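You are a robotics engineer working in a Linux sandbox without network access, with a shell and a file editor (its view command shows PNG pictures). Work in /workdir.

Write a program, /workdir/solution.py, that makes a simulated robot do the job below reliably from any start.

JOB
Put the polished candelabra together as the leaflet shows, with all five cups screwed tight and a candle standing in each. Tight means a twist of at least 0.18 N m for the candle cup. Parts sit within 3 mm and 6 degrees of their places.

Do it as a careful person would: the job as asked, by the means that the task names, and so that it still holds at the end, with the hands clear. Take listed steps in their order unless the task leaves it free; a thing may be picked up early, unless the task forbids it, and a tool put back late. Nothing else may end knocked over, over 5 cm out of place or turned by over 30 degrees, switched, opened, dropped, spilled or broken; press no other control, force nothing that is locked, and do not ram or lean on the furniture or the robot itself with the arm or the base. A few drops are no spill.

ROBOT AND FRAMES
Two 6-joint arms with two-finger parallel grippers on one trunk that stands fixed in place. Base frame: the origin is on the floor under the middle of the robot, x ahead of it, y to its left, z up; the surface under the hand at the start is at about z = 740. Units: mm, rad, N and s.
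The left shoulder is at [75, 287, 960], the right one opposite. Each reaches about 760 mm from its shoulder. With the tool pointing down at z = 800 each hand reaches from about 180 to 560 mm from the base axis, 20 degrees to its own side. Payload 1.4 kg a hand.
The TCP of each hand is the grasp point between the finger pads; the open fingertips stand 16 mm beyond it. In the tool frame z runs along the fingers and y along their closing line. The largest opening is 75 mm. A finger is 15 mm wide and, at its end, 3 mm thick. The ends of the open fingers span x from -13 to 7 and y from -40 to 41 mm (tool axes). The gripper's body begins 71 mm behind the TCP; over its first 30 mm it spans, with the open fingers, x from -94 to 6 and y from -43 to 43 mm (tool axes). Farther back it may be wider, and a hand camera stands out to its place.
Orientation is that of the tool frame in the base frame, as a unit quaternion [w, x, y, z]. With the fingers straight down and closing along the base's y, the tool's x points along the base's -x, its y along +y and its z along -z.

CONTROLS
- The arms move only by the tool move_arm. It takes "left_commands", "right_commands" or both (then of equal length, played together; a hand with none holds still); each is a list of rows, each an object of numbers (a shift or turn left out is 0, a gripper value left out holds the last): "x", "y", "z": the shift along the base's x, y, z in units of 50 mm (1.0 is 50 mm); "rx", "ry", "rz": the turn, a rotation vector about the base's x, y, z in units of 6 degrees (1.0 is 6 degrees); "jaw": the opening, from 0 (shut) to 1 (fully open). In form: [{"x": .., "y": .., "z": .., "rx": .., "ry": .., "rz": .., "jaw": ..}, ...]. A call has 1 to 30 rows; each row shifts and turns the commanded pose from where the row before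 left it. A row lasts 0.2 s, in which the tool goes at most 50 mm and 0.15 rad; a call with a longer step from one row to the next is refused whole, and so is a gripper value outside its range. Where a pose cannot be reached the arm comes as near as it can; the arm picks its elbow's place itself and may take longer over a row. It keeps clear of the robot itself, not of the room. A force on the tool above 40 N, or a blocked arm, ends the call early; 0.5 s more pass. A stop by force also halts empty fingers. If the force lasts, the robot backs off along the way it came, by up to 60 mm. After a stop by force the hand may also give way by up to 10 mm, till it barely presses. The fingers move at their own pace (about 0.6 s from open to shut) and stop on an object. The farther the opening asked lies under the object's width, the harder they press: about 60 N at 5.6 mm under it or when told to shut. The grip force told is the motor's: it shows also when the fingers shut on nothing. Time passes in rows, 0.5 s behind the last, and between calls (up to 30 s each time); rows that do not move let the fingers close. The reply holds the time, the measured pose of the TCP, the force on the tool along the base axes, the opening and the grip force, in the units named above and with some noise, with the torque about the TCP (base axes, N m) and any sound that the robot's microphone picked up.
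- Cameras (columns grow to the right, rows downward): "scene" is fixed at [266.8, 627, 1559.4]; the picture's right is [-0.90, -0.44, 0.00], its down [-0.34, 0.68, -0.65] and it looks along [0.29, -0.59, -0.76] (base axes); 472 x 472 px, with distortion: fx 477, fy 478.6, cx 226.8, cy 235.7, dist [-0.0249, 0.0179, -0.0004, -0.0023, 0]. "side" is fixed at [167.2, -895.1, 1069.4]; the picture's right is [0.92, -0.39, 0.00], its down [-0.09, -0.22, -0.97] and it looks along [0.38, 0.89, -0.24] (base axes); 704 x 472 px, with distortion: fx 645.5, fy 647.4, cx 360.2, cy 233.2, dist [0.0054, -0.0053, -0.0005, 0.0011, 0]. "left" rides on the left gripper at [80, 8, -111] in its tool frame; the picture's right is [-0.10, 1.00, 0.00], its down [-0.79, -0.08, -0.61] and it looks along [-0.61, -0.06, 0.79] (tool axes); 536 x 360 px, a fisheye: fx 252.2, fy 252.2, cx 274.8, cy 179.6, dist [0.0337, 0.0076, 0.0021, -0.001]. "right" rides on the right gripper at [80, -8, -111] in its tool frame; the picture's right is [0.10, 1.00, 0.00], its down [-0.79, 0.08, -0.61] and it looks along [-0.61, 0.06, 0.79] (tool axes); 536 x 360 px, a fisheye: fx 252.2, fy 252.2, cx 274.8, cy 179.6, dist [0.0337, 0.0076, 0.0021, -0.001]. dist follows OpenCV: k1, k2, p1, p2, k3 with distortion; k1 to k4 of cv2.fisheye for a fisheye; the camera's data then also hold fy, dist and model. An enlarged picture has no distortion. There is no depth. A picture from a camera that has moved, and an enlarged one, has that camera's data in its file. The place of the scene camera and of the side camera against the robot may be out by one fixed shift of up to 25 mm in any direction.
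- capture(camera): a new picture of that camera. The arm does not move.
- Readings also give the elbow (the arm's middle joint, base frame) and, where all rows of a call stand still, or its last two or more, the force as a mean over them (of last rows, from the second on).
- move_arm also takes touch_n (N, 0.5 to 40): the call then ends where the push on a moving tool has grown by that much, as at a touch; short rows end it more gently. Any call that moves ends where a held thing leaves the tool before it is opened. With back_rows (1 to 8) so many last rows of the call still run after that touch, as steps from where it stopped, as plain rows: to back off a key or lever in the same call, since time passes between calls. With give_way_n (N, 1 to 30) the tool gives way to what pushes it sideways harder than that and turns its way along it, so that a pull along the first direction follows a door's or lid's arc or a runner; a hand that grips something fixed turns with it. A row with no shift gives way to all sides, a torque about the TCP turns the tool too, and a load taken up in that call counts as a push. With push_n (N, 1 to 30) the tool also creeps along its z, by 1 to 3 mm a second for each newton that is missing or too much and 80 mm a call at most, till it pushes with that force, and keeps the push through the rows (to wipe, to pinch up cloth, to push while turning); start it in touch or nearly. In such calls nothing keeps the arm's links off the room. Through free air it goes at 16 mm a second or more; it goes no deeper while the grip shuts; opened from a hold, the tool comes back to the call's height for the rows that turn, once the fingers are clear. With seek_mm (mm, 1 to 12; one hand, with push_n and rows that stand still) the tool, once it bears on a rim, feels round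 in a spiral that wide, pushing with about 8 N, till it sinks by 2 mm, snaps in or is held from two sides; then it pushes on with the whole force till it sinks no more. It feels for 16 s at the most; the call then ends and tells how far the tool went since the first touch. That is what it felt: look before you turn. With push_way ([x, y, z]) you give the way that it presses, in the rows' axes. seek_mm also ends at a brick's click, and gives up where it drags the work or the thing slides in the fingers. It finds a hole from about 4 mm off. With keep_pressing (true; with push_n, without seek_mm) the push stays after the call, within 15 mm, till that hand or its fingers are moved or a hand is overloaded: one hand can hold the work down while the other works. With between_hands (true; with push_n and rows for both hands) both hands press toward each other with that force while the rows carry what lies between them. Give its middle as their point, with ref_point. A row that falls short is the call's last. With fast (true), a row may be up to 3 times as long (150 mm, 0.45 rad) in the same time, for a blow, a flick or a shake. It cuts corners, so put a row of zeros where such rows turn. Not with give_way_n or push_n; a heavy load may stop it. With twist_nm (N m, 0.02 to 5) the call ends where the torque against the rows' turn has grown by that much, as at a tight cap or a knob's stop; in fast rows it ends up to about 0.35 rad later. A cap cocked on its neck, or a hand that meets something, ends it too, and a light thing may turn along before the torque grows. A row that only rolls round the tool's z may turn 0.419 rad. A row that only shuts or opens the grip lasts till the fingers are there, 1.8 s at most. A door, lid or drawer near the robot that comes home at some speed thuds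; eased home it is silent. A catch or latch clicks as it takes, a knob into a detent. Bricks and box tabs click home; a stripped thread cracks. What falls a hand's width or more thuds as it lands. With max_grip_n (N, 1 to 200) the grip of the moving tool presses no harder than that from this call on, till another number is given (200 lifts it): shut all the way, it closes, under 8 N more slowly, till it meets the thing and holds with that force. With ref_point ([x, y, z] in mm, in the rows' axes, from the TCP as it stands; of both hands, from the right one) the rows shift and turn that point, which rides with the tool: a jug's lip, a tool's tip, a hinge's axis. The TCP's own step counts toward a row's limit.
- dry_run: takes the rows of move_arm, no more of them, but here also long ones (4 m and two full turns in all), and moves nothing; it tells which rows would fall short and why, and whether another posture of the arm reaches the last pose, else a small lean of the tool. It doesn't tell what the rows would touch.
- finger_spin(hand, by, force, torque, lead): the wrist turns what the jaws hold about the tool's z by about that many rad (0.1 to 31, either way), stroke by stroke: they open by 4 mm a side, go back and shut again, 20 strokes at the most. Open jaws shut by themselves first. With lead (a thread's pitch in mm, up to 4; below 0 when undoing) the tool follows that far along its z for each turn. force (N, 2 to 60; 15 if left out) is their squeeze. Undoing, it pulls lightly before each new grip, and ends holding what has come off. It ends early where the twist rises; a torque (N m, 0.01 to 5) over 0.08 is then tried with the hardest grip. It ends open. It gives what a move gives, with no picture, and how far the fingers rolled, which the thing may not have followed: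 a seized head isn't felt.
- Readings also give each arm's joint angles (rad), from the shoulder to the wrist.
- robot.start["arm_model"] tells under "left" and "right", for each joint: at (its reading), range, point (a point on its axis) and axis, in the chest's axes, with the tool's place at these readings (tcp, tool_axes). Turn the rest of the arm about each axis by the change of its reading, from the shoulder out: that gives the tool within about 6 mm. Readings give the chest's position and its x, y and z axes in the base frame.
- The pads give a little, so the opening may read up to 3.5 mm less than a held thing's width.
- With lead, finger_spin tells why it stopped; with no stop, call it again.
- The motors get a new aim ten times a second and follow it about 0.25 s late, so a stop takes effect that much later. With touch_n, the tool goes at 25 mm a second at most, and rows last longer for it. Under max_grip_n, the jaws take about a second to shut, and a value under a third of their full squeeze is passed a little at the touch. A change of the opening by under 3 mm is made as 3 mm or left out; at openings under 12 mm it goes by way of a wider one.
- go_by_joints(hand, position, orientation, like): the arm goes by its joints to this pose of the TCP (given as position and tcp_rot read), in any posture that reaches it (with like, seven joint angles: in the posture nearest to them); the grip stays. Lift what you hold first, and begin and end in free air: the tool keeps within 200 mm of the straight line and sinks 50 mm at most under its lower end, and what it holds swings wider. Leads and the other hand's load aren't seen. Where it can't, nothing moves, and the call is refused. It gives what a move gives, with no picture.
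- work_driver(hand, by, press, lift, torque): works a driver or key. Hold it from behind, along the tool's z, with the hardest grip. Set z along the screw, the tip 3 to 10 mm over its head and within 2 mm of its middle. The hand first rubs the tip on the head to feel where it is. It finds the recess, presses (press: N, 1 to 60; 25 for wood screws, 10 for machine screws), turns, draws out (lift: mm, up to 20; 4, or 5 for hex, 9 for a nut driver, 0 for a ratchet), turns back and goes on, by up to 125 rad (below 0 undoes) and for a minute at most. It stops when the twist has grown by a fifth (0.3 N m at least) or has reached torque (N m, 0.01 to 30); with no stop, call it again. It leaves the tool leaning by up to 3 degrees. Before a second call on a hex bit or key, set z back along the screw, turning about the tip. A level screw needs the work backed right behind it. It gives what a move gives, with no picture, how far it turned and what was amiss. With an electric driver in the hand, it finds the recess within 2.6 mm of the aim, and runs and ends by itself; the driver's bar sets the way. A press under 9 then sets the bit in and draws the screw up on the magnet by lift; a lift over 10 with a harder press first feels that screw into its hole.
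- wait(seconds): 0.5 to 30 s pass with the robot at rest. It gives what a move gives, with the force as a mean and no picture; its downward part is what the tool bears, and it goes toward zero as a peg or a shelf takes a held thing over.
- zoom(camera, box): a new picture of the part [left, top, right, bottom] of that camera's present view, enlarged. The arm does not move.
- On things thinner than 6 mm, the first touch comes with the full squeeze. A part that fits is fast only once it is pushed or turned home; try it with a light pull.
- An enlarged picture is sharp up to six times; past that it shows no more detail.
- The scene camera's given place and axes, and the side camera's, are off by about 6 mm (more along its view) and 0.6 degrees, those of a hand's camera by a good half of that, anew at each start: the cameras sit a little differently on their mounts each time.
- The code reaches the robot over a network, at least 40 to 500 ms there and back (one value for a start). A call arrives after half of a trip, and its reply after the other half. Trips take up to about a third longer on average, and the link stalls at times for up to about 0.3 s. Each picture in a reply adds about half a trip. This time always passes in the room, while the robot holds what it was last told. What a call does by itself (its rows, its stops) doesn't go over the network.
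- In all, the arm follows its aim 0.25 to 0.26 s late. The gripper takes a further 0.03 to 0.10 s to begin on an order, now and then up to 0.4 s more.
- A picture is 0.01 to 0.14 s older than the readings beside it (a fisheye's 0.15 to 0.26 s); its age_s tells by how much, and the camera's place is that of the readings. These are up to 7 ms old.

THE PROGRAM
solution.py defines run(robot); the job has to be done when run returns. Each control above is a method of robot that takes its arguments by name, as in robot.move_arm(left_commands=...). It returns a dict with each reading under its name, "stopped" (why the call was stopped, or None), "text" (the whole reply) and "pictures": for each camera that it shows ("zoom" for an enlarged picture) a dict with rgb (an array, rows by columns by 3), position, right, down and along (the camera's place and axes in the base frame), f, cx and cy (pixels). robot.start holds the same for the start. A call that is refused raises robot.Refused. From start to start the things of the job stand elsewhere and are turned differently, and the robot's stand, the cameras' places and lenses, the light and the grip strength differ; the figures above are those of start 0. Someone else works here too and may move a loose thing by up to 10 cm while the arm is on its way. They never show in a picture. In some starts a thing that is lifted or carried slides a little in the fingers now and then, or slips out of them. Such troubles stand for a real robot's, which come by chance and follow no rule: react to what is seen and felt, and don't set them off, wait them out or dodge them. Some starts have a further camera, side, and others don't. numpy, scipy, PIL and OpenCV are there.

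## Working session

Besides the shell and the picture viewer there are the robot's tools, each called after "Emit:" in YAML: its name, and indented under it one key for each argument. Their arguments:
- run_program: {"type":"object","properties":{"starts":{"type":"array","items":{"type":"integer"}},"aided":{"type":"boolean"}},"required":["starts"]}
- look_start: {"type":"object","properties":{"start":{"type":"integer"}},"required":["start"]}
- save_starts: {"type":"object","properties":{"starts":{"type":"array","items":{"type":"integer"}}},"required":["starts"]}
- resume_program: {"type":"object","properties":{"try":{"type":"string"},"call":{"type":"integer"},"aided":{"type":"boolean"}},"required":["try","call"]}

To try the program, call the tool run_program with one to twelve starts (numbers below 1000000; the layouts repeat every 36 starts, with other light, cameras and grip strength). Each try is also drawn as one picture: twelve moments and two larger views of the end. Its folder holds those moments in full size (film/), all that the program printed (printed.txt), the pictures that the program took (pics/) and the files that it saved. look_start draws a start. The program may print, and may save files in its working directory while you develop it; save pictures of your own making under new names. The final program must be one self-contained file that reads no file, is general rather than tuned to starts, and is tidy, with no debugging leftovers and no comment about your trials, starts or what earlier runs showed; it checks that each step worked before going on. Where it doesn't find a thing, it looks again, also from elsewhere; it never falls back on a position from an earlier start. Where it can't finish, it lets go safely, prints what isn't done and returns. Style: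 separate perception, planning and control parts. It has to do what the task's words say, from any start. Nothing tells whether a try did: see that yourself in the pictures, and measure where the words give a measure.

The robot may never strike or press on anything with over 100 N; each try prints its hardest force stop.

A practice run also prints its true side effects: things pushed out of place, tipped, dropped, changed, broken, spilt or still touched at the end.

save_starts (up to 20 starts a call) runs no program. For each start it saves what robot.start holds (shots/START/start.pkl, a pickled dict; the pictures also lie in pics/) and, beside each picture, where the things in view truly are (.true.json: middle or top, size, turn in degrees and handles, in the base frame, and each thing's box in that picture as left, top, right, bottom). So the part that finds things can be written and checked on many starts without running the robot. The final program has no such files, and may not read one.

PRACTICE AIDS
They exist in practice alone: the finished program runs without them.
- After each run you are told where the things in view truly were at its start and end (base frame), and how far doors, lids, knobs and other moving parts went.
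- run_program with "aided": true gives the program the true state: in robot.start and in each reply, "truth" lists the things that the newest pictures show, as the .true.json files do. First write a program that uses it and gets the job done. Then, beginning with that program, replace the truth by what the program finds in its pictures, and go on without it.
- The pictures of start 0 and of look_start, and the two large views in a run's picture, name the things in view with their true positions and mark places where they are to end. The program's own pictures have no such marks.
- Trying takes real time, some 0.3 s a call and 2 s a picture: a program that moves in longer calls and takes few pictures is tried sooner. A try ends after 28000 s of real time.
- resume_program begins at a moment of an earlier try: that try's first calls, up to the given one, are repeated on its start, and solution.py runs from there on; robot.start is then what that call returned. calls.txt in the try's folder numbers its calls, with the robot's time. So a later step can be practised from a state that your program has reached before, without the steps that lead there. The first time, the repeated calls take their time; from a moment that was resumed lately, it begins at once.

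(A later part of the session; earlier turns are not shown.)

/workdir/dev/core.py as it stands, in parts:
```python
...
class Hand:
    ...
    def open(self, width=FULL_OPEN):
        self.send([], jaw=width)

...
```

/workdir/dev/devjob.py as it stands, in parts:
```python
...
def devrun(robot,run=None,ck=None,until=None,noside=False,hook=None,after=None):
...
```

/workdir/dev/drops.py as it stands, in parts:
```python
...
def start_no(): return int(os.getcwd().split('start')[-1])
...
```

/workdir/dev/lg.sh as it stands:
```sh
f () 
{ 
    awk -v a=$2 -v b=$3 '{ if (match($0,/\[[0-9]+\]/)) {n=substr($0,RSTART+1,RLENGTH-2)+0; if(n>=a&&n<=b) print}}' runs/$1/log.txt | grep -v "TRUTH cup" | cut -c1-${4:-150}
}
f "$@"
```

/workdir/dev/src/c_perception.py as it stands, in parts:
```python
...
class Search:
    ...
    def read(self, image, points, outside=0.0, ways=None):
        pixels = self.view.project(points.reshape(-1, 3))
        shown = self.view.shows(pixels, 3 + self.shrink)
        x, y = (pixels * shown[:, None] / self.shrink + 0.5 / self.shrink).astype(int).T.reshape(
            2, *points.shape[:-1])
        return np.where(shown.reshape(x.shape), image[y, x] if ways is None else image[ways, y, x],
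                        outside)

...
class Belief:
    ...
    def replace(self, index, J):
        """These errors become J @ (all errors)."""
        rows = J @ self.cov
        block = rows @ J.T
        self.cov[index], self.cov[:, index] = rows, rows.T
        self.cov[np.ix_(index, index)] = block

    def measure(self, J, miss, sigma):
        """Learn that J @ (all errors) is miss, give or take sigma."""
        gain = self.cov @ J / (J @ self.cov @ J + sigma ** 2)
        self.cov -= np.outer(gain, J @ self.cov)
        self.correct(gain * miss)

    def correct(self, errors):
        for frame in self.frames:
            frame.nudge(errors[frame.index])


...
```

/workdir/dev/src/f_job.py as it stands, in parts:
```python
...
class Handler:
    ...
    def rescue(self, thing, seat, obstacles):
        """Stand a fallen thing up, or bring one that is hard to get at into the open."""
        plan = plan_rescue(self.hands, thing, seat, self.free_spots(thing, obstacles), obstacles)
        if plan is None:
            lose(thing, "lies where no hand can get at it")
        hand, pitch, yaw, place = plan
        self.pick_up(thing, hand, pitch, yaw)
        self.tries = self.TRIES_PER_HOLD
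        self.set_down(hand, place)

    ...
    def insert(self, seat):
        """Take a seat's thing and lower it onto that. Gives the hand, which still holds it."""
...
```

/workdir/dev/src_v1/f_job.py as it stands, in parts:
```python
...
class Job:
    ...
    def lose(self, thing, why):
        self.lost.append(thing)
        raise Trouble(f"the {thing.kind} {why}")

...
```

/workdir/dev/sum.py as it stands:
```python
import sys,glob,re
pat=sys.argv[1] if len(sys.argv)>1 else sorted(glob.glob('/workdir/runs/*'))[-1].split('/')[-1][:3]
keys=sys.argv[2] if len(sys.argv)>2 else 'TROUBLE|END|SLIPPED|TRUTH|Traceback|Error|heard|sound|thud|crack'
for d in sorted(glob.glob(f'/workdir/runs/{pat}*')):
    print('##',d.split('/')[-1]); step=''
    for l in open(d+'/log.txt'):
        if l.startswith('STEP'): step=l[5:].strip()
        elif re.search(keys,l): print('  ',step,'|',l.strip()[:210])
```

```bash
cd /workdir; python3 - <<'E'
import re
p='dev/src/f_job.py'; s=open(p).read()
s=s.replace('lose(thing, "lies where no hand can get at it")','lose(thing, "lies so that no hand can stand it up")')
open(p,'w').write(s)
p='dev/src/c_perception.py'; s=open(p).read()
a=s.index('    def measure(self, J, miss, sigma):'); b=s.index('    def correct(self, errors):')
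s=s[:a]+s[b:]
open(p,'w').write(s)
E
grep -n "measure(" dev/src/*.py dev/*.py | head; python3 dev/build.py
cat > solution.py <<'E'
import sys; sys.path.insert(0,'/workdir/dev')
from drops import *
def run(robot): devrun(robot,noside=start_no()%2==1)
E
ls shots/*/pics | grep -c side; ls shots | wc -l; df -h . | tail -1; du -sh runs
```

```text
dev/core.py:651:    def measure(self, J, miss, sigma):
54
18
/dev/vda        252G  5.8G   76G   8% /
4.3G	runs
```

Emit:
run_program:
  starts: [44,45,46,47,48,49,50,51]
  aided: true

```text
start 44: the program ran to its end; ended at 1918 s after 916 calls; force stops 0; side effects: none; picture: runs/024_start44/film.png
truly, at the start (base frame, mm): candelabra foot middle [515.0, -21.0, 816.0], turned -102.0 degrees; brass collar middle [354.0, 109.0, 750.0], turned -126.0 degrees; brass baluster middle [335.0, 199.0, 761.0], turned -110.0 degrees; brass sleeve middle [399.0, 162.0, 757.0], turned -95.0 degrees; brass arm cross middle [582.0, 212.0, 765.0], turned -49.0 degrees; drip pan middle [484.0, -198.0, 762.0], turned -75.0 degrees; red candle middle [556.0, -179.0, 793.0], turned -75.0 degrees; drip pan middle [501.0, -261.0, 762.0], turned -75.0 degrees; red candle middle [573.0, -242.0, 793.0], turned -75.0 degrees; drip pan middle [518.0, -324.0, 762.0], turned -75.0 degrees; red candle middle [590.0, -304.0, 793.0], turned -75.0 degrees; drip pan middle [534.0, -387.0, 762.0], turned -75.0 degrees; red candle middle [607.0, -367.0, 793.0], turned -75.0 degrees; drip pan middle [551.0, -449.0, 762.0], turned -75.0 degrees; red candle middle [624.0, -430.0, 793.0], turned -75.0 degrees; candle cup middle [411.0, -218.0, 768.0], turned -75.0 degrees
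truly, at the end (base frame, mm): candelabra foot middle [293.0, -2.0, 816.0], turned -135.0 degrees; brass collar middle [292.0, -2.0, 772.0], turned -31.0 degrees; brass baluster middle [293.0, -2.0, 803.0], turned 68.0 degrees; brass sleeve middle [293.0, -2.0, 863.0], turned -121.0 degrees; brass arm cross middle [293.0, -2.0, 830.0], turned -137.0 degrees; drip pan middle [293.0, -2.0, 884.0], turned 30.0 degrees; red candle middle [355.0, 56.0, 902.0], turned -36.0 degrees; drip pan middle [354.0, 56.0, 846.0], turned -1.0 degrees; red candle middle [234.0, 60.0, 902.0], turned -17.0 degrees; drip pan middle [235.0, 60.0, 846.0], turned -8.0 degrees; red candle middle [351.0, -63.0, 902.0], turned -35.0 degrees; drip pan middle [351.0, -63.0, 846.0], turned 7.0 degrees; red candle middle [231.0, -59.0, 902.0], turned -14.0 degrees; drip pan middle [231.0, -59.0, 846.0], turned 6.0 degrees; red candle middle [293.0, -2.0, 940.0], turned -21.0 degrees; candle cup middle [293.0, -2.0, 901.0], turned -85.0 degrees
done

start 45: the program ran to its end; ended at 1666 s after 820 calls; force stops 0; side effects: none; picture: runs/024_start45/film.png
truly, at the start (base frame, mm): candelabra foot middle [482.0, 57.0, 816.0], turned -92.0 degrees; brass collar middle [417.0, 199.0, 750.0], turned -110.0 degrees; brass baluster middle [348.0, 162.0, 761.0], turned -63.0 degrees; brass sleeve middle [381.0, 328.0, 757.0], turned -75.0 degrees; brass arm cross middle [577.0, 282.0, 765.0], turned -44.0 degrees; drip pan middle [532.0, -75.0, 762.0], turned -91.0 degrees; red candle middle [607.0, -76.0, 793.0], turned -91.0 degrees; drip pan middle [530.0, -140.0, 762.0], turned -91.0 degrees; red candle middle [605.0, -141.0, 793.0], turned -91.0 degrees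; drip pan middle [529.0, -205.0, 762.0], turned -91.0 degrees; red candle middle [604.0, -206.0, 793.0], turned -91.0 degrees; drip pan middle [527.0, -270.0, 762.0], turned -91.0 degrees; red candle middle [602.0, -271.0, 793.0], turned -91.0 degrees; drip pan middle [526.0, -335.0, 762.0], turned -91.0 degrees; red candle middle [601.0, -336.0, 793.0], turned -91.0 degrees; candle cup middle [457.0, -73.0, 768.0], turned -91.0 degrees
truly, at the end (base frame, mm): candelabra foot middle [284.0, 1.0, 816.0], turned -116.0 degrees; brass collar middle [284.0, 1.0, 772.0], turned 150.0 degrees; brass baluster middle [284.0, 2.0, 803.0], turned -16.0 degrees; brass sleeve middle [283.0, 1.0, 863.0], turned 160.0 degrees; brass arm cross middle [284.0, 1.0, 830.0], turned -134.0 degrees; drip pan middle [283.0, 1.0, 884.0], turned -134.0 degrees; red candle middle [343.0, 61.0, 902.0], turned -62.0 degrees; drip pan middle [343.0, 62.0, 846.0], turned 2.0 degrees; red candle middle [223.0, 60.0, 902.0], turned -42.0 degrees; drip pan middle [223.0, 60.0, 846.0], turned -16.0 degrees; red candle middle [345.0, -58.0, 902.0], turned -61.0 degrees; drip pan middle [345.0, -58.0, 846.0], turned -6.0 degrees; red candle middle [224.0, -60.0, 902.0], turned -40.0 degrees; drip pan middle [224.0, -60.0, 846.0], turned 35.0 degrees; red candle middle [283.0, 1.0, 940.0], turned -35.0 degrees; candle cup middle [284.0, 1.0, 901.0], turned -93.0 degrees
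done

start 46: the program ran to its end; ended at 1474 s after 778 calls; force stops 0; side effects: none; picture: runs/024_start46/film.png
truly, at the start (base frame, mm): candelabra foot middle [512.0, 38.0, 816.0], turned -106.0 degrees; brass collar middle [341.0, 114.0, 750.0], turned -64.0 degrees; brass baluster middle [375.0, 245.0, 761.0], turned -61.0 degrees; brass sleeve middle [398.0, 345.0, 757.0], turned -118.0 degrees; brass arm cross middle [573.0, 289.0, 765.0], turned -54.0 degrees; drip pan middle [441.0, -104.0, 762.0], turned -78.0 degrees; red candle middle [514.0, -88.0, 793.0], turned -78.0 degrees; drip pan middle [454.0, -168.0, 762.0], turned -78.0 degrees; red candle middle [528.0, -152.0, 793.0], turned -78.0 degrees; drip pan middle [468.0, -231.0, 762.0], turned -78.0 degrees; red candle middle [542.0, -215.0, 793.0], turned -78.0 degrees; drip pan middle [482.0, -295.0, 762.0], turned -78.0 degrees; red candle middle [555.0, -279.0, 793.0], turned -78.0 degrees; drip pan middle [496.0, -358.0, 762.0], turned -78.0 degrees; red candle middle [569.0, -342.0, 793.0], turned -78.0 degrees; candle cup middle [367.0, -120.0, 768.0], turned -78.0 degrees
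truly, at the end (base frame, mm): candelabra foot middle [284.0, 15.0, 816.0], turned -131.0 degrees; brass collar middle [284.0, 14.0, 772.0], turned -24.0 degrees; brass baluster middle [284.0, 14.0, 803.0], turned -55.0 degrees; brass sleeve middle [284.0, 15.0, 863.0], turned -169.0 degrees; brass arm cross middle [284.0, 14.0, 830.0], turned -136.0 degrees; drip pan middle [284.0, 14.0, 884.0], turned -131.0 degrees; red candle middle [344.0, 74.0, 902.0], turned -50.0 degrees; drip pan middle [344.0, 73.0, 846.0], turned -4.0 degrees; red candle middle [224.0, 75.0, 902.0], turned -26.0 degrees; drip pan middle [225.0, 75.0, 846.0], turned -20.0 degrees; red candle middle [344.0, -46.0, 902.0], turned -45.0 degrees; drip pan middle [343.0, -46.0, 846.0], turned 13.0 degrees; red candle middle [223.0, -45.0, 902.0], turned -23.0 degrees; drip pan middle [223.0, -44.0, 846.0], turned -13.0 degrees; red candle middle [284.0, 15.0, 940.0], turned -20.0 degrees; candle cup middle [284.0, 15.0, 901.0], turned -74.0 degrees
done

start 47: the program ran to its end; ended at 1711 s after 860 calls; force stops 0; side effects: none; picture: runs/024_start47/film.png
truly, at the start (base frame, mm): candelabra foot middle [470.0, 23.0, 816.0], turned -92.0 degrees; brass collar middle [495.0, 135.0, 750.0], turned -78.0 degrees; brass baluster middle [309.0, 152.0, 761.0], turned -97.0 degrees; brass sleeve middle [412.0, 294.0, 757.0], turned -66.0 degrees; brass arm cross middle [561.0, 286.0, 765.0], turned -60.0 degrees; drip pan middle [573.0, -134.0, 762.0], turned -91.0 degrees; red candle middle [648.0, -136.0, 793.0], turned -91.0 degrees; drip pan middle [571.0, -199.0, 762.0], turned -91.0 degrees; red candle middle [646.0, -201.0, 793.0], turned -91.0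 degrees; drip pan middle [570.0, -264.0, 762.0], turned -91.0 degrees; red candle middle [644.0, -266.0, 793.0], turned -91.0 degrees; drip pan middle [568.0, -329.0, 762.0], turned -91.0 degrees; red candle middle [643.0, -331.0, 793.0], turned -91.0 degrees; drip pan middle [566.0, -394.0, 762.0], turned -91.0 degrees; red candle middle [641.0, -396.0, 793.0], turned -91.0 degrees; candle cup middle [498.0, -133.0, 768.0], turned -91.0 degrees
truly, at the end (base frame, mm): candelabra foot middle [284.0, -2.0, 816.0], turned -115.0 degrees; brass collar middle [285.0, -2.0, 772.0], turned -121.0 degrees; brass baluster middle [284.0, -2.0, 803.0], turned 154.0 degrees; brass sleeve middle [284.0, -2.0, 863.0], turned -109.0 degrees; brass arm cross middle [284.0, -2.0, 830.0], turned -136.0 degrees; drip pan middle [284.0, -2.0, 884.0], turned -118.0 degrees; red candle middle [344.0, 58.0, 902.0], turned -56.0 degrees; drip pan middle [345.0, 58.0, 846.0], turned -2.0 degrees; red candle middle [224.0, 59.0, 902.0], turned -36.0 degrees; drip pan middle [224.0, 58.0, 846.0], turned -11.0 degrees; red candle middle [344.0, -62.0, 902.0], turned -51.0 degrees; drip pan middle [343.0, -63.0, 846.0], turned 9.0 degrees; red candle middle [223.0, -61.0, 902.0], turned -30.0 degrees; drip pan middle [224.0, -60.0, 846.0], turned 2.0 degrees; red candle middle [284.0, -2.0, 940.0], turned -30.0 degrees; candle cup middle [284.0, -2.0, 901.0], turned -75.0 degrees
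done

start 48: the program ran to its end; ended at 1939 s after 952 calls; force stops 0; side effects: none; picture: runs/024_start48/film.png
truly, at the start (base frame, mm): candelabra foot middle [554.0, -2.0, 816.0], turned -76.0 degrees; brass collar middle [439.0, 67.0, 750.0], turned -106.0 degrees; brass baluster middle [347.0, 165.0, 761.0], turned -92.0 degrees; brass sleeve middle [420.0, 228.0, 757.0], turned -93.0 degrees; brass arm cross middle [579.0, 232.0, 765.0], turned -48.0 degrees; drip pan middle [486.0, -174.0, 762.0], turned -84.0 degrees; red candle middle [561.0, -166.0, 793.0], turned -84.0 degrees; drip pan middle [493.0, -239.0, 762.0], turned -84.0 degrees; red candle middle [567.0, -231.0, 793.0], turned -84.0 degrees; drip pan middle [499.0, -303.0, 762.0], turned -84.0 degrees; red candle middle [574.0, -296.0, 793.0], turned -84.0 degrees; drip pan middle [505.0, -368.0, 762.0], turned -84.0 degrees; red candle middle [580.0, -361.0, 793.0], turned -84.0 degrees; drip pan middle [512.0, -433.0, 762.0], turned -84.0 degrees; red candle middle [586.0, -425.0, 793.0], turned -84.0 degrees; candle cup middle [412.0, -181.0, 768.0], turned -84.0 degrees
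truly, at the end (base frame, mm): candelabra foot middle [298.0, 0.0, 816.0], turned -95.0 degrees; brass collar middle [298.0, 0.0, 772.0], turned 3.0 degrees; brass baluster middle [298.0, 0.0, 803.0], turned 169.0 degrees; brass sleeve middle [298.0, 0.0, 863.0], turned -124.0 degrees; brass arm cross middle [298.0, 0.0, 830.0], turned -136.0 degrees; drip pan middle [298.0, 0.0, 884.0], turned -130.0 degrees; red candle middle [359.0, 59.0, 902.0], turned -49.0 degrees; drip pan middle [359.0, 58.0, 846.0], turned -2.0 degrees; red candle middle [239.0, 60.0, 902.0], turned -27.0 degrees; drip pan middle [240.0, 61.0, 846.0], turned -10.0 degrees; red candle middle [357.0, -61.0, 902.0], turned -45.0 degrees; drip pan middle [357.0, -62.0, 846.0], turned -7.0 degrees; red candle middle [237.0, -59.0, 902.0], turned -23.0 degrees; drip pan middle [237.0, -59.0, 846.0], turned 5.0 degrees; red candle middle [298.0, 0.0, 940.0], turned -18.0 degrees; candle cup middle [298.0, 0.0, 901.0], turned -77.0 degrees
done

start 49: the program ran to its end; ended at 1616 s after 857 calls; force stops 0; side effects: none; picture: runs/024_start49/film.png
truly, at the start (base frame, mm): candelabra foot middle [541.0, 12.0, 816.0], turned -92.0 degrees; brass collar middle [387.0, 58.0, 750.0], turned -64.0 degrees; brass baluster middle [507.0, 153.0, 761.0], turned -91.0 degrees; brass sleeve middle [328.0, 230.0, 757.0], turned -96.0 degrees; brass arm cross middle [563.0, 318.0, 765.0], turned -56.0 degrees; drip pan middle [481.0, -131.0, 762.0], turned -105.0 degrees; red candle middle [553.0, -151.0, 793.0], turned -105.0 degrees; drip pan middle [464.0, -194.0, 762.0], turned -105.0 degrees; red candle middle [536.0, -214.0, 793.0], turned -105.0 degrees; drip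 pan middle [447.0, -257.0, 762.0], turned -105.0 degrees; red candle middle [519.0, -276.0, 793.0], turned -105.0 degrees; drip pan middle [430.0, -320.0, 762.0], turned -105.0 degrees; red candle middle [502.0, -339.0, 793.0], turned -105.0 degrees; drip pan middle [413.0, -383.0, 762.0], turned -105.0 degrees; red candle middle [486.0, -402.0, 793.0], turned -105.0 degrees; candle cup middle [408.0, -112.0, 768.0], turned -105.0 degrees
truly, at the end (base frame, mm): candelabra foot middle [266.0, 70.0, 816.0], turned -113.0 degrees; brass collar middle [266.0, 71.0, 772.0], turned 85.0 degrees; brass baluster middle [266.0, 70.0, 803.0], turned 38.0 degrees; brass sleeve middle [266.0, 70.0, 863.0], turned -128.0 degrees; brass arm cross middle [266.0, 70.0, 830.0], turned -136.0 degrees; drip pan middle [266.0, 70.0, 884.0], turned -128.0 degrees; red candle middle [327.0, 129.0, 902.0], turned -64.0 degrees; drip pan middle [327.0, 128.0, 846.0], turned -123.0 degrees; red candle middle [207.0, 131.0, 902.0], turned -43.0 degrees; drip pan middle [207.0, 132.0, 846.0], turned 69.0 degrees; red candle middle [325.0, 9.0, 902.0], turned -59.0 degrees; drip pan middle [325.0, 9.0, 846.0], turned 5.0 degrees; red candle middle [204.0, 11.0, 902.0], turned -36.0 degrees; drip pan middle [205.0, 12.0, 846.0], turned -60.0 degrees; red candle middle [266.0, 70.0, 940.0], turned -31.0 degrees; candle cup middle [266.0, 70.0, 901.0], turned -93.0 degrees
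done

start 50: the program ran to its end; ended at 1477 s after 754 calls; force stops 0; side effects: none; picture: runs/024_start50/film.png
truly, at the start (base frame, mm): candelabra foot middle [484.0, 41.0, 816.0], turned -98.0 degrees; brass collar middle [368.0, 61.0, 750.0], turned -58.0 degrees; brass baluster middle [365.0, 216.0, 761.0], turned -110.0 degrees; brass sleeve middle [335.0, 285.0, 757.0], turned -93.0 degrees; brass arm cross middle [565.0, 269.0, 765.0], turned -45.0 degrees; drip pan middle [466.0, -120.0, 762.0], turned -111.0 degrees; red candle middle [535.0, -147.0, 793.0], turned -111.0 degrees; drip pan middle [442.0, -180.0, 762.0], turned -111.0 degrees; red candle middle [512.0, -208.0, 793.0], turned -111.0 degrees; drip pan middle [418.0, -241.0, 762.0], turned -111.0 degrees; red candle middle [488.0, -268.0, 793.0], turned -111.0 degrees; drip pan middle [394.0, -301.0, 762.0], turned -111.0 degrees; red candle middle [464.0, -329.0, 793.0], turned -111.0 degrees; drip pan middle [370.0, -362.0, 762.0], turned -111.0 degrees; red candle middle [440.0, -389.0, 793.0], turned -111.0 degrees; candle cup middle [396.0, -92.0, 768.0], turned -111.0 degrees
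truly, at the end (base frame, mm): candelabra foot middle [279.0, 5.0, 816.0], turned -121.0 degrees; brass collar middle [279.0, 4.0, 772.0], turned -145.0 degrees; brass baluster middle [279.0, 5.0, 803.0], turned -40.0 degrees; brass sleeve middle [280.0, 5.0, 863.0], turned -135.0 degrees; brass arm cross middle [280.0, 4.0, 830.0], turned -137.0 degrees; drip pan middle [279.0, 4.0, 884.0], turned -133.0 degrees; red candle middle [342.0, 63.0, 902.0], turned -67.0 degrees; drip pan middle [342.0, 63.0, 846.0], turned -128.0 degrees; red candle middle [222.0, 67.0, 902.0], turned -57.0 degrees; drip pan middle [222.0, 66.0, 846.0], turned -15.0 degrees; red candle middle [338.0, -57.0, 902.0], turned -74.0 degrees; drip pan middle [339.0, -57.0, 846.0], turned 9.0 degrees; red candle middle [218.0, -54.0, 902.0], turned -50.0 degrees; drip pan middle [218.0, -53.0, 846.0], turned -75.0 degrees; red candle middle [280.0, 4.0, 940.0], turned -44.0 degrees; candle cup middle [279.0, 5.0, 901.0], turned -65.0 degrees
done

start 51: the program ran to its end; ended at 1466 s after 765 calls; force stops 0; side effects: none; picture: runs/024_start51/film.png
truly, at the start (base frame, mm): candelabra foot middle [493.0, 39.0, 816.0], turned -112.0 degrees; brass collar middle [357.0, 83.0, 750.0], turned -66.0 degrees; brass baluster middle [335.0, 163.0, 761.0], turned -64.0 degrees; brass sleeve middle [377.0, 233.0, 757.0], turned -84.0 degrees; brass arm cross middle [568.0, 294.0, 765.0], turned -42.0 degrees; drip pan middle [519.0, -124.0, 762.0], turned -79.0 degrees; red candle middle [593.0, -110.0, 793.0], turned -79.0 degrees; drip pan middle [531.0, -188.0, 762.0], turned -79.0 degrees; red candle middle [605.0, -174.0, 793.0], turned -79.0 degrees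; drip pan middle [543.0, -252.0, 762.0], turned -79.0 degrees; red candle middle [617.0, -237.0, 793.0], turned -79.0 degrees; drip pan middle [556.0, -315.0, 762.0], turned -79.0 degrees; red candle middle [629.0, -301.0, 793.0], turned -79.0 degrees; drip pan middle [568.0, -379.0, 762.0], turned -79.0 degrees; red candle middle [642.0, -365.0, 793.0], turned -79.0 degrees; candle cup middle [445.0, -138.0, 768.0], turned -79.0 degrees
truly, at the end (base frame, mm): candelabra foot middle [285.0, -15.0, 816.0], turned -139.0 degrees; brass collar middle [285.0, -15.0, 772.0], turned -7.0 degrees; brass baluster middle [286.0, -15.0, 803.0], turned -4.0 degrees; brass sleeve middle [285.0, -15.0, 863.0], turned -72.0 degrees; brass arm cross middle [286.0, -15.0, 830.0], turned -136.0 degrees; drip pan middle [286.0, -15.0, 884.0], turned 31.0 degrees; red candle middle [346.0, 45.0, 902.0], turned -48.0 degrees; drip pan middle [346.0, 45.0, 846.0], turned -2.0 degrees; red candle middle [226.0, 45.0, 902.0], turned -27.0 degrees; drip pan middle [226.0, 46.0, 846.0], turned -17.0 degrees; red candle middle [345.0, -76.0, 902.0], turned -46.0 degrees; drip pan middle [345.0, -76.0, 846.0], turned -1.0 degrees; red candle middle [225.0, -74.0, 902.0], turned -26.0 degrees; drip pan middle [225.0, -74.0, 846.0], turned 2.0 degrees; red candle middle [285.0, -15.0, 940.0], turned -22.0 degrees; candle cup middle [285.0, -15.0, 901.0], turned -84.0 degrees
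done
```

```bash
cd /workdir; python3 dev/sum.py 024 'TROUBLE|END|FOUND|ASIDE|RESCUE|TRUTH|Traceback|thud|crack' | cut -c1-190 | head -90
```

```text
## 024_start44
   standing the foot | [51] TRUTH foot moved [515.0, -21.0, 816.0] [484.0, 63.0, 816.0] tilt 0
   standing the foot | [52] TROUBLE Trouble('the foot is not where it was')
   standing the foot | [57] FOUND foot [487.33  60.69 740.  ] [0. 0. 1.]
   the collar | [87] TROUBLE Trouble('the collar has slipped out of the fingers')
   the collar | [98] FOUND collar [350.77  97.62 740.  ] [-0.  0.  1.]
   cup 2 of 5 | [413] TROUBLE Trouble('the cup does not go down')
   checking candle 1 of 5 | [822] TROUBLE Trouble('the candle does not sit in its place')
   checking candle 1 of 5 | [844] FOUND candle [357.46  54.92 859.59] [ 0.02 -0.02  1.  ]
   checking candle 5 of 5 | [874] TROUBLE Trouble('the candle does not sit in its place')
   checking candle 5 of 5 | [892] FOUND candle [295.16  -8.29 898.67] [0. 0. 1.]
   moving the hands clear | END done real 3659 cpu 201 {'zoom': (355, 433), 'move_arm': (549, 2936), 'capture': (12, 14)}
## 024_start45
   the collar | [61] TRUTH baluster moved [348.0, 162.0, 761.0] [377.0, 235.0, 761.0] tilt 0
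   the baluster | [101] TROUBLE Trouble('the baluster is not where it was')
   the baluster | [109] FOUND baluster [384.02 234.47 740.  ] [0. 0. 1.]
   moving the hands clear | END done real 3215 cpu 170 {'zoom': (257, 301), 'move_arm': (555, 2653), 'capture': (8, 9)}
## 024_start46
   moving the hands clear | END done real 3056 cpu 164 {'zoom': (271, 303), 'move_arm': (499, 2500), 'capture': (8, 8)}
## 024_start47
   the cross | [145] TROUBLE Trouble('the cross does not go down')
   the sleeve | [183] TROUBLE Trouble('the sleeve does not go down')
   checking candle 2 of 5 | [801] TROUBLE Trouble('the candle does not sit in its place')
   checking candle 2 of 5 | [810] FOUND foot [290.98  -1.73 740.  ] [ 0. -0.  1.]
   checking candle 2 of 5 | [815] FOUND candle [231.03  55.86 859.71] [0.   0.03 1.  ]
   checking candle 4 of 5 | [843] TROUBLE Trouble('the candle does not sit in its place')
   checking candle 4 of 5 | [852] FOUND foot [290.63  -1.1  740.  ] [-0.  0.  1.]
   checking candle 4 of 5 | [858] FOUND candle [229.62 -59.99 859.15] [-0.  0.  1.] on seat
   moving the hands clear | END done real 3360 cpu 190 {'zoom': (290, 320), 'move_arm': (559, 2755), 'capture': (11, 15)}
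## 024_start48
   standing the foot | [55] TROUBLE Trouble('the hand does not get down to the foot')
   the collar | [118] TROUBLE Trouble('the collar does not go down')
   the baluster | [157] TROUBLE Trouble('the baluster does not go down')
   the cross | [227] TROUBLE Trouble('the cross does not go down')
   the cross | [249] TROUBLE Trouble('the cross does not go down')
   the cross | [265] TROUBLE Trouble('the cross does not go down')
   cup 5 of 5 | [726] TROUBLE Trouble('the cup is not where it was')
   cup 5 of 5 | [735] FOUND cup [ 424.09 -367.77  750.  ] [0. 0. 1.]
   moving the hands clear | END done real 3566 cpu 187 {'zoom': (326, 409), 'move_arm': (617, 2875), 'capture': (9, 12)}
## 024_start49
   the collar | [64] TRUTH foot moved [284.0, -4.0, 816.0] [229.0, -62.0, 816.0] tilt 0
   the collar | [78] TROUBLE Trouble('the foot is not where it was')
   the collar | [84] FOUND foot [236.86 -64.24 740.  ] [0. 0. 1.]
   the collar | [84] ASIDE collar
   the baluster | [170] TROUBLE Trouble('the baluster does not go down')
   checking candle 2 of 5 | [815] TROUBLE Trouble('the candle does not sit in its place')
   checking candle 2 of 5 | [827] FOUND candle [214.57 130.36 862.88] [-0.  0.  1.]
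   moving the hands clear | END done real 3122 cpu 179 {'zoom': (293, 303), 'move_arm': (555, 2549), 'capture': (9, 8)}
## 024_start50
   moving the hands clear | END done real 3003 cpu 176 {'zoom': (266, 312), 'move_arm': (480, 2423), 'capture': (8, 9)}
## 024_start51
   standing the foot | [43] TRUTH foot moved [493.0, 39.0, 816.0] [556.0, 7.0, 816.0] tilt 0
   standing the foot | [44] TROUBLE Trouble('the foot is not where it was')
   standing the foot | [49] FOUND foot [558.35  13.6  740.  ] [0. 0. 1.]
   the sleeve | [164] move_arm: heard: thud
   the sleeve | [165] TROUBLE Trouble('the sleeve has slipped out of the fingers')
   the sleeve | [171] FOUND sleeve [376.73 229.93 740.9 ] [-0.03 -0.    1.  ]
   moving the hands clear | END done real 3015 cpu 167 {'zoom': (252, 293), 'move_arm': (504, 2460), 'capture': (9, 10)}
```

View /workdir/runs/024_start49/film.png

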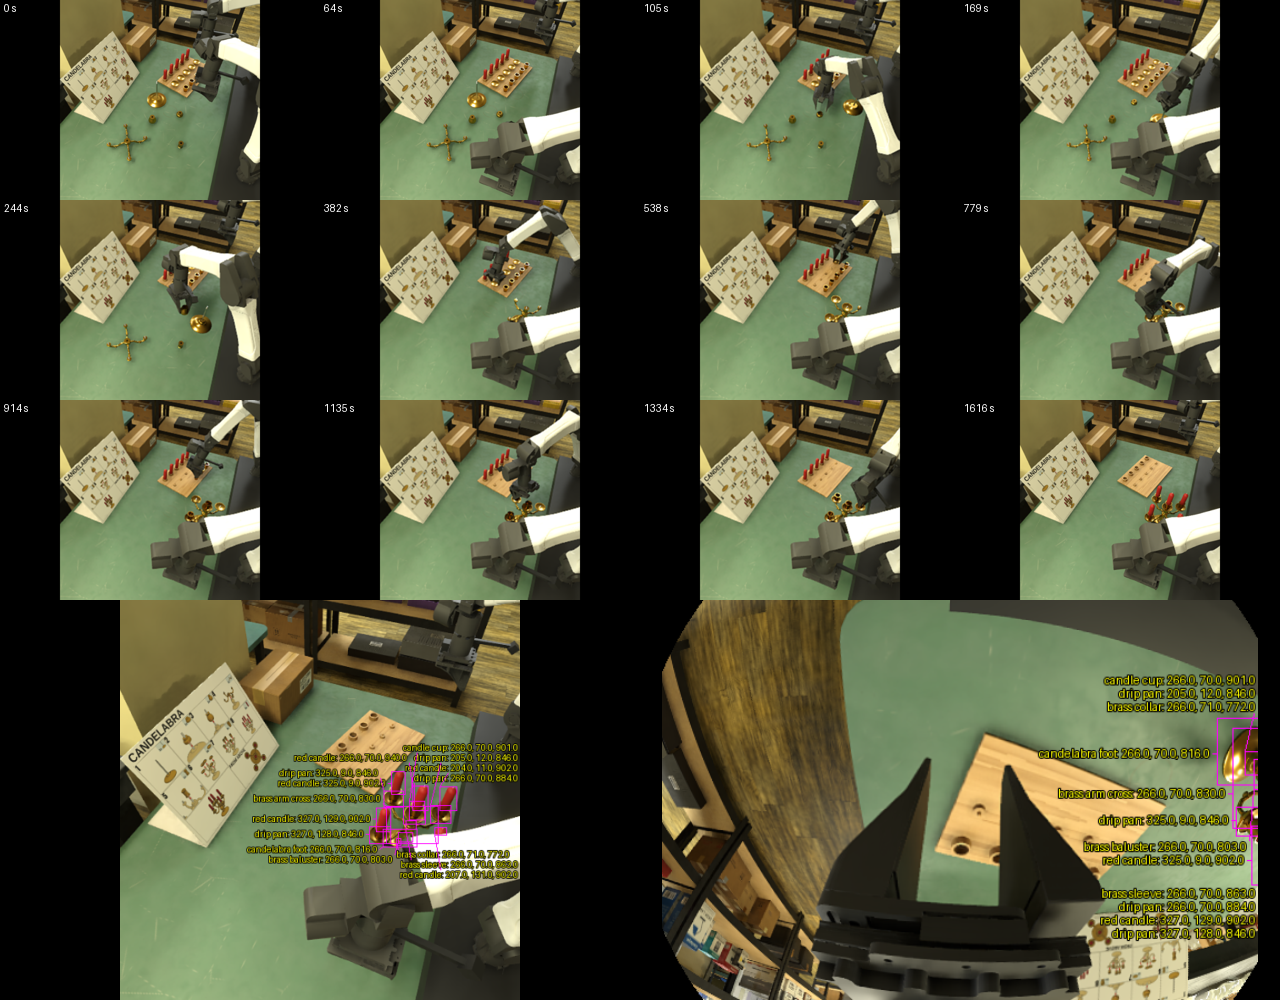

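```bash
cd /workdir; bash dev/lg.sh 024_start44 812 900 170 | head -70
```

```text
   [813] right candle+19 f=813 score 0.73 rest 0.72/618 n=697 chi=2.3 d=[-0.  -0.1  0. ] [ 0.1 -0.  -0. ]
   [816] right candle+19 f=816 score 0.73 rest 0.72/623 n=702 chi=1.0 d=[-0.  -0.1  0.1] [ 0.1 -0.  -0. ]
  [816] aligned [ 0.12 -0.18  2.18] doubt [0.15 0.17 0.25] in hand [21.08 -0.07 62.97]
  [817] inserted [ 0.86 -0.46  0.09] [0.17 0.05] F [0.9, 0.0, 4.1]
   [819] right foot+19 f=598 score 0.74 n=708 chi=1.1 d=[-0.1 -0.  -0.1] [-0.  0. -0.]
  [819] confirmed candle [ 0.   -0.16  0.07] cross yaw -47 foot [297.26  -6.41]
   [821] scene MISS foot+19 f=2573 score 0.15 n=704 chi=0.8 d=[0.1 1.5 0. ] [-0.  0. -0.]
   [822] side foot+19 f=2918 score 0.67 n=740 chi=1.5 d=[-0.1  0.1 -0. ] [ 0.  0. -0.]
  [822] TROUBLE Trouble('the candle does not sit in its place')
   [823] scene MISS foot+19 f=1535 score 0.17 n=966 chi=0.4 d=[0.4 1.  0. ] [ 0.  0. -0.]
   [824] side foot+19 f=1564 score 0.64 n=683 chi=0.9 d=[ 0.   0.5 -0.1] [-0.  0. -0.]
  [824] FIND candle [359.17  52.1  858.8 ]
   [829] identify candle by scene: False [([359.0, 52.0, 859.0], 1), ([360.0, 52.0, 859.0], 1), ([360.0, 52.0, 866.0], 1), ([360.0, 52.0, 881.0], 1)] [0.3, 0.3, 0.29, 0.2
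   [834] identify candle by side: False [([359.0, 52.0, 859.0], 1), ([360.0, 52.0, 859.0], 1), ([360.0, 52.0, 866.0], 1), ([360.0, 52.0, 881.0], 1)] [0.0, 0.0, 0.0, 0.0, 
   [844] left candle f=1202 score 0.81 n=239 chi=0.7 d=[-1.9  3.1  0.8] [1.2 1.3 0. ]
   [844] identify candle by left: True [([359.0, 52.0, 859.0], 1), ([360.0, 52.0, 859.0], 1), ([360.0, 52.0, 866.0], 1), ([360.0, 52.0, 881.0], 1), ([491.0, -56.0, 740.0]
  [844] FOUND candle [357.46  54.92 859.59] [ 0.02 -0.02  1.  ] 
   [846] left candle f=920 score 0.81 n=230 chi=0.7 d=[-0.3 -0.2 -0.1] [-0.1 -0.1 -0. ]
   [848] left candle f=762 score 0.82 n=215 chi=2.2 d=[-0.4 -0.2 -0.8] [0.1 0.1 0.1]
   [852] left candle f=723 score 0.80 n=161 chi=2.2 d=[ 0.6 -0.3 -0.9] [ 0.  -0.  -0.1]
  [852] took candle left pitch 25/27 w 20.7 in hand [23.59  0.17 63.48] axis [ 0.02 -0.02  1.  ]
   [854] left candle f=744 score 0.83 n=185 chi=2.7 d=[ 0.6 -0.6  0. ] [-0.4 -0.4  0.4]
   [855] left foot+18 f=198 score 0.61 n=1000 chi=1.6 d=[-0.6  0.7 -0.1] [ 0.1  0.  -0.1]
   [857] scene candle+19 f=2880 score 0.74 rest 0.74/683 n=750 chi=2.4 d=[0.3 0.3 0.1] [-0.1 -0.1  0.5]
   [858] side candle+19 f=3649 score 0.72 rest 0.72/852 n=852 chi=1.0 d=[ 0. -0.  0.] [ 0.  0. -0.]
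   [859] left candle+19 f=774 score 0.74 rest 0.71/985 n=1137 chi=2.7 d=[ 0.1 -0.1 -0.2] [ 0.1  0.1 -0.2]
   [862] left candle+19 f=767 score 0.75 rest 0.74/990 n=1141 chi=1.2 d=[ 0. -0. -0.] [ 0.  -0.   0.2]
  [862] aligned [-0.03  0.04  2.74] doubt [0.16 0.17 0.24] in hand [22.8   0.16 63.9 ]
  [863] inserted [-0.08  0.15 -0.11] [ 0.12 -0.05] F [-0.4, -0.8, 3.8]
   [865] left foot+19 f=545 score 0.74 n=668 chi=1.3 d=[-0.5 -0.2  0.2] [-0.   0.1 -0. ]
  [865] confirmed candle [0.04 0.   0.13] cross yaw -47 foot [297.26  -5.95]
   [867] scene MISS foot+19 f=2476 score 0.12 n=124 chi=0.2 d=[0.2 0.  0. ] [-0.  0. -0.]
   [868] side foot+19 f=2812 score 0.71 n=744 chi=1.3 d=[ 0.1 -0.2 -0. ] [ 0. -0.  0.]
  [868] confirmed candle [ 0.1  -0.11 -0.14] cross yaw -47 foot [297.37  -6.11]
   [869] scene MISS foot+19 f=2777 score 0.34 n=844 chi=0.5 d=[-0.   0.2  0. ] [ 0.  0. -0.]
   [870] side foot+19 f=2599 score 0.66 n=1131 chi=0.8 d=[-0.  0. -0.] [-0. -0. -0.]
  [870] confirmed candle [-0.12  0.26 -0.12] cross yaw -47 foot [297.36  -6.07]
   [871] scene foot+19 f=2696 score 0.58 n=81 chi=0.5 d=[ 0. -0. -0.] [-0. -0.  0.]
   [872] side foot+19 f=2491 score 0.68 n=645 chi=0.7 d=[-0.  0. -0.] [ 0. -0. -0.]
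  [872] confirmed candle [-0.13  0.02  0.12] cross yaw -47 foot [297.36  -6.05]
   [873] scene MISS foot+19 f=2532 score 0.32 n=687 chi=0.8 d=[-0.4 -0.5  0. ] [ 0. -0. -0.]
   [874] side foot+19 f=2690 score 0.72 n=574 chi=0.9 d=[-0. -0.  0.] [ 0. -0.  0.]
  [874] TROUBLE Trouble('the candle does not sit in its place')
   [875] scene MISS foot+19 f=1535 score 0.17 n=983 chi=0.3 d=[ 0.2 -0.1  0. ] [ 0.  0. -0.]
   [876] side foot+19 f=1572 score 0.65 n=683 chi=0.7 d=[-0.   0.3 -0.1] [-0. -0. -0.]
  [876] FIND candle [297.16  -5.76 896.88]
   [881] identify candle by scene: False [([297.0, -6.0, 897.0], 1), ([297.0, -6.0, 897.0], 1), ([297.0, -6.0, 905.0], 1), ([297.0, -6.0, 919.0], 1)] [0.72, 0.72, 0.72, 0
   [886] identify candle by side: False [([297.0, -6.0, 897.0], 1), ([297.0, -6.0, 897.0], 1), ([297.0, -6.0, 905.0], 1), ([297.0, -6.0, 919.0], 1)] [0.0, 0.0, 0.0, 0.0, 
   [892] right candle f=1307 score 0.81 n=247 chi=1.0 d=[-2.2 -2.4  1.8] [-0.2  0.1  0. ]
   [892] identify candle by right: True [([297.0, -6.0, 897.0], 1), ([297.0, -6.0, 897.0], 1), ([297.0, -6.0, 905.0], 1), ([297.0, -6.0, 919.0], 1)] [0.82, 0.82, 0.81, 0.
  [892] FOUND candle [295.16  -8.29 898.67] [0. 0. 1.] 
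   [894] right candle f=964 score 0.86 n=219 chi=1.4 d=[ 0.5  1.1 -0.5] [ 0.1 -0.1 -0.1]
   [896] right candle f=788 score 0.83 n=202 chi=3.2 d=[-0.2 -0.2 -1.4] [-0.7  0.5  2.7]
```

```bash
cd /workdir; for s in 45 46 47 48 49 50 51; do echo "## $s"; sed -n '/STEP checking candle 1/,$p' runs/024_start$s/log.txt | grep -v '^STEP\|^END\|checkpoint\|identify' | cut -c1-135 | head -14; done
```

```text
## 45
   [816] scene foot+19 f=3183 score 0.80 n=871 chi=1.1 d=[-0.1  0.   0. ] [-0. -0. -0.]
  [816] confirmed candle [ 0.3  -0.13 -0.06] cross yaw -44 foot [290.54   0.38]
   [817] scene foot+19 f=3290 score 0.81 n=943 chi=1.2 d=[-0. -0.  0.] [0. 0. 0.]
  [817] confirmed candle [0.02 0.02 0.07] cross yaw -44 foot [290.5    0.39]
   [818] scene foot+19 f=2957 score 0.74 n=978 chi=0.8 d=[-0.  0. -0.] [0. 0. 0.]
  [818] confirmed candle [-0.14  0.28 -0.02] cross yaw -44 foot [290.5    0.38]
   [819] scene foot+19 f=3046 score 0.71 n=1096 chi=2.4 d=[ 0.  -0.1  0.1] [-0. -0.  0.]
  [819] confirmed candle [-0.1  -0.01  0.  ] cross yaw -45 foot [290.45   0.38]
   [820] scene foot+19 f=3046 score 0.82 n=1066 chi=0.7 d=[ 0. -0.  0.] [0. 0. 0.]
  [820] confirmed candle [ 0.1  -0.06 -0.01] cross yaw -45 foot [290.45   0.38]
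## 46
   [774] scene foot+19 f=3053 score 0.73 n=1004 chi=0.8 d=[ 0.  -0.1 -0. ] [-0. -0. -0.]
  [774] confirmed candle [ 0.08 -0.06 -0.1 ] cross yaw -45 foot [280.53  18.44]
   [775] scene foot+19 f=3041 score 0.78 n=919 chi=1.7 d=[0. 0. 0.] [-0. -0. -0.]
  [775] confirmed candle [-0.01 -0.09 -0.05] cross yaw -45 foot [280.53  18.45]
   [776] scene foot+19 f=3059 score 0.75 n=1192 chi=0.8 d=[ 0. -0.  0.] [-0. -0. -0.]
  [776] confirmed candle [-0.05  0.09 -0.11] cross yaw -45 foot [280.54  18.44]
   [777] scene foot+19 f=3050 score 0.76 n=830 chi=1.0 d=[0. 0. 0.] [-0. -0. -0.]
  [777] confirmed candle [0.07 0.03 0.08] cross yaw -45 foot [280.54  18.45]
   [778] scene foot+19 f=3050 score 0.73 n=690 chi=0.8 d=[0. 0. 0.] [-0. -0. -0.]
  [778] confirmed candle [-0.07  0.    0.04] cross yaw -45 foot [280.54  18.45]
## 47
   [800] scene foot+19 f=3056 score 0.65 n=1134 chi=2.1 d=[-0.3  0.2  0. ] [ 0. -0. -0.]
  [800] confirmed candle [ 0.13 -0.18 -0.05] cross yaw -46 foot [291.02  -1.46]
   [801] scene MISS foot+19 f=3050 score 0.28 n=962 chi=0.6 d=[-0.1 -0.1  0. ] [-0.  0.  0.]
  [801] TROUBLE Trouble('the candle does not sit in its place')
   [802] scene MISS foot+19 f=1771 score 0.34 n=715 chi=0.3 d=[-0.1  0.1 -0. ] [ 0. -0. -0.]
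  [802] FIND foot [291.02  -1.46 740.  ]
   [810] right foot+19 f=851 score 0.70 n=1059 chi=1.3 d=[-0.1 -0.3 -0.3] [0. 0. 0.]
  [810] FOUND foot [290.98  -1.73 740.  ] [ 0. -0.  1.] 
  [810] FIND candle [231.67  59.57 858.87]
   [815] right candle f=1162 score 0.93 n=183 chi=3.3 d=[-0.8 -3.7 -6.6] [-0.6  0.2 -0. ]
  [815] FOUND candle [231.03  55.86 859.71] [0.   0.03 1.  ] 
   [818] left candle f=991 score 0.87 n=231 chi=5.6 d=[-0.   5.7  0.5] [  0.8  -0.8 -12.5]
   [822] left candle f=851 score 0.84 n=213 chi=3.1 d=[-0.4  1.4 -0.7] [0.  0.  1.2]
   [827] left candle f=800 score 0.86 n=188 chi=1.2 d=[-0.1 -0.2  0.3] [-0.6 -0.3 -1.3]
## 48
   [948] scene foot+19 f=2620 score 0.67 n=1091 chi=1.3 d=[-0.  -0.1 -0.1] [-0. -0. -0.]
  [948] confirmed candle [ 0.04  0.08 -0.09] cross yaw -46 foot [292.73  -0.17]
   [949] scene foot+19 f=2612 score 0.71 n=1029 chi=1.0 d=[0. 0. 0.] [ 0. -0.  0.]
  [949] confirmed candle [ 0.31  0.12 -0.09] cross yaw -46 foot [292.71  -0.17]
   [950] scene foot+19 f=2628 score 0.67 n=750 chi=1.1 d=[ 0.  0. -0.] [0. 0. 0.]
  [950] confirmed candle [-0.22  0.05 -0.09] cross yaw -46 foot [292.74  -0.16]
   [951] scene foot+19 f=2622 score 0.72 n=604 chi=0.9 d=[ 0. -0.  0.] [ 0.  0. -0.]
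  [951] confirmed candle [-0.01  0.07  0.1 ] cross yaw -46 foot [292.74  -0.16]
   [952] scene foot+19 f=2620 score 0.69 n=863 chi=0.9 d=[ 0. -0.  0.] [ 0.  0. -0.]
  [952] confirmed candle [0.11 0.13 0.08] cross yaw -46 foot [292.74  -0.17]
## 49
   [814] scene foot+19 f=2370 score 0.70 n=755 chi=1.2 d=[0. 0. 0.] [ 0.  0. -0.]
  [814] confirmed candle [ 0.19 -0.09 -0.21] cross yaw -46 foot [273.18  66.54]
   [815] scene foot+19 f=2349 score 0.46 n=822 chi=0.6 d=[-0.   0.1  0. ] [ 0. -0. -0.]
  [815] TROUBLE Trouble('the candle does not sit in its place')
   [816] scene foot+19 f=1611 score 0.58 n=988 chi=0.6 d=[0. 0. 0.] [ 0. -0. -0.]
  [816] FIND candle [214.25 128.03 858.94]
   [827] left candle f=1248 score 0.84 n=220 chi=1.9 d=[ 0.5  2.6 -3.9] [-0.1 -0.2 -0. ]
  [827] FOUND candle [214.57 130.36 862.88] [-0.  0.  1.] 
   [829] left candle f=1039 score 0.83 n=239 chi=3.2 d=[-2.   0.  -1.4] [0.3 0.2 0.9]
   [832] left candle f=846 score 0.80 n=210 chi=3.3 d=[-0.5  0.3 -1.6] [0.7 0.5 1.6]
   [836] left candle f=816 score 0.80 n=182 chi=2.7 d=[ 0.9 -1.1  0.5] [-1.4 -0.8 -1.6]
  [836] took candle left pitch 25/24 w 20.6 in hand [20.92  0.04 62.41] axis [-0.    0.01  1.  ]
   [838] left candle f=842 score 0.81 n=189 chi=0.8 d=[0.  0.  0.2] [-0.3 -0.2 -0.1]
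   [839] left foot+18 f=477 score 0.72 n=670 chi=1.9 d=[-0.3  0.3  0.5] [ 0.1 -0.1 -0.1]
## 50
   [750] scene foot+19 f=2726 score 0.70 n=1117 chi=1.1 d=[ 0.  -0.2 -0. ] [-0.  0. -0.]
  [750] confirmed candle [-0.    0.12 -0.04] cross yaw -47 foot [281.13   3.26]
   [751] scene foot+19 f=2718 score 0.74 n=1037 chi=0.9 d=[0. 0. 0.] [0. 0. 0.]
  [751] confirmed candle [-0.05  0.09 -0.06] cross yaw -47 foot [281.12   3.25]
   [752] scene foot+19 f=2732 score 0.71 n=685 chi=1.2 d=[ 0. -0.  0.] [-0.  0.  0.]
  [752] confirmed candle [-0.1  -0.1  -0.08] cross yaw -47 foot [281.13   3.24]
   [753] scene foot+19 f=2726 score 0.76 n=1197 chi=0.6 d=[0. 0. 0.] [-0.  0.  0.]
  [753] confirmed candle [-0.08  0.01  0.  ] cross yaw -47 foot [281.14   3.25]
   [754] scene foot+19 f=2724 score 0.75 n=796 chi=0.6 d=[0. 0. 0.] [0. 0. 0.]
  [754] confirmed candle [0.15 0.03 0.01] cross yaw -47 foot [281.13   3.25]
## 51
   [761] scene foot+19 f=3128 score 0.78 n=908 chi=0.8 d=[ 0.1 -0.1  0. ] [0. 0. 0.]
  [761] confirmed candle [-0.09 -0.18 -0.08] cross yaw -45 foot [287.18 -12.53]
   [762] scene foot+19 f=3122 score 0.77 n=848 chi=1.0 d=[ 0. -0. -0.] [ 0. -0. -0.]
  [762] confirmed candle [ 0.   -0.22 -0.05] cross yaw -45 foot [287.21 -12.54]
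   [763] scene foot+19 f=3128 score 0.73 n=729 chi=0.8 d=[ 0.  -0.1  0.1] [0. 0. 0.]
  [763] confirmed candle [ 0.14 -0.15 -0.08] cross yaw -45 foot [287.22 -12.57]
   [764] scene foot+19 f=3122 score 0.71 n=818 chi=0.8 d=[ 0. -0.  0.] [0. 0. 0.]
  [764] confirmed candle [0.16 0.02 0.11] cross yaw -45 foot [287.23 -12.56]
   [765] scene foot+19 f=3128 score 0.74 n=939 chi=0.6 d=[0. 0. 0.] [0. 0. 0.]
  [765] confirmed candle [ 0.11 -0.15  0.02] cross yaw -45 foot [287.23 -12.56]
```

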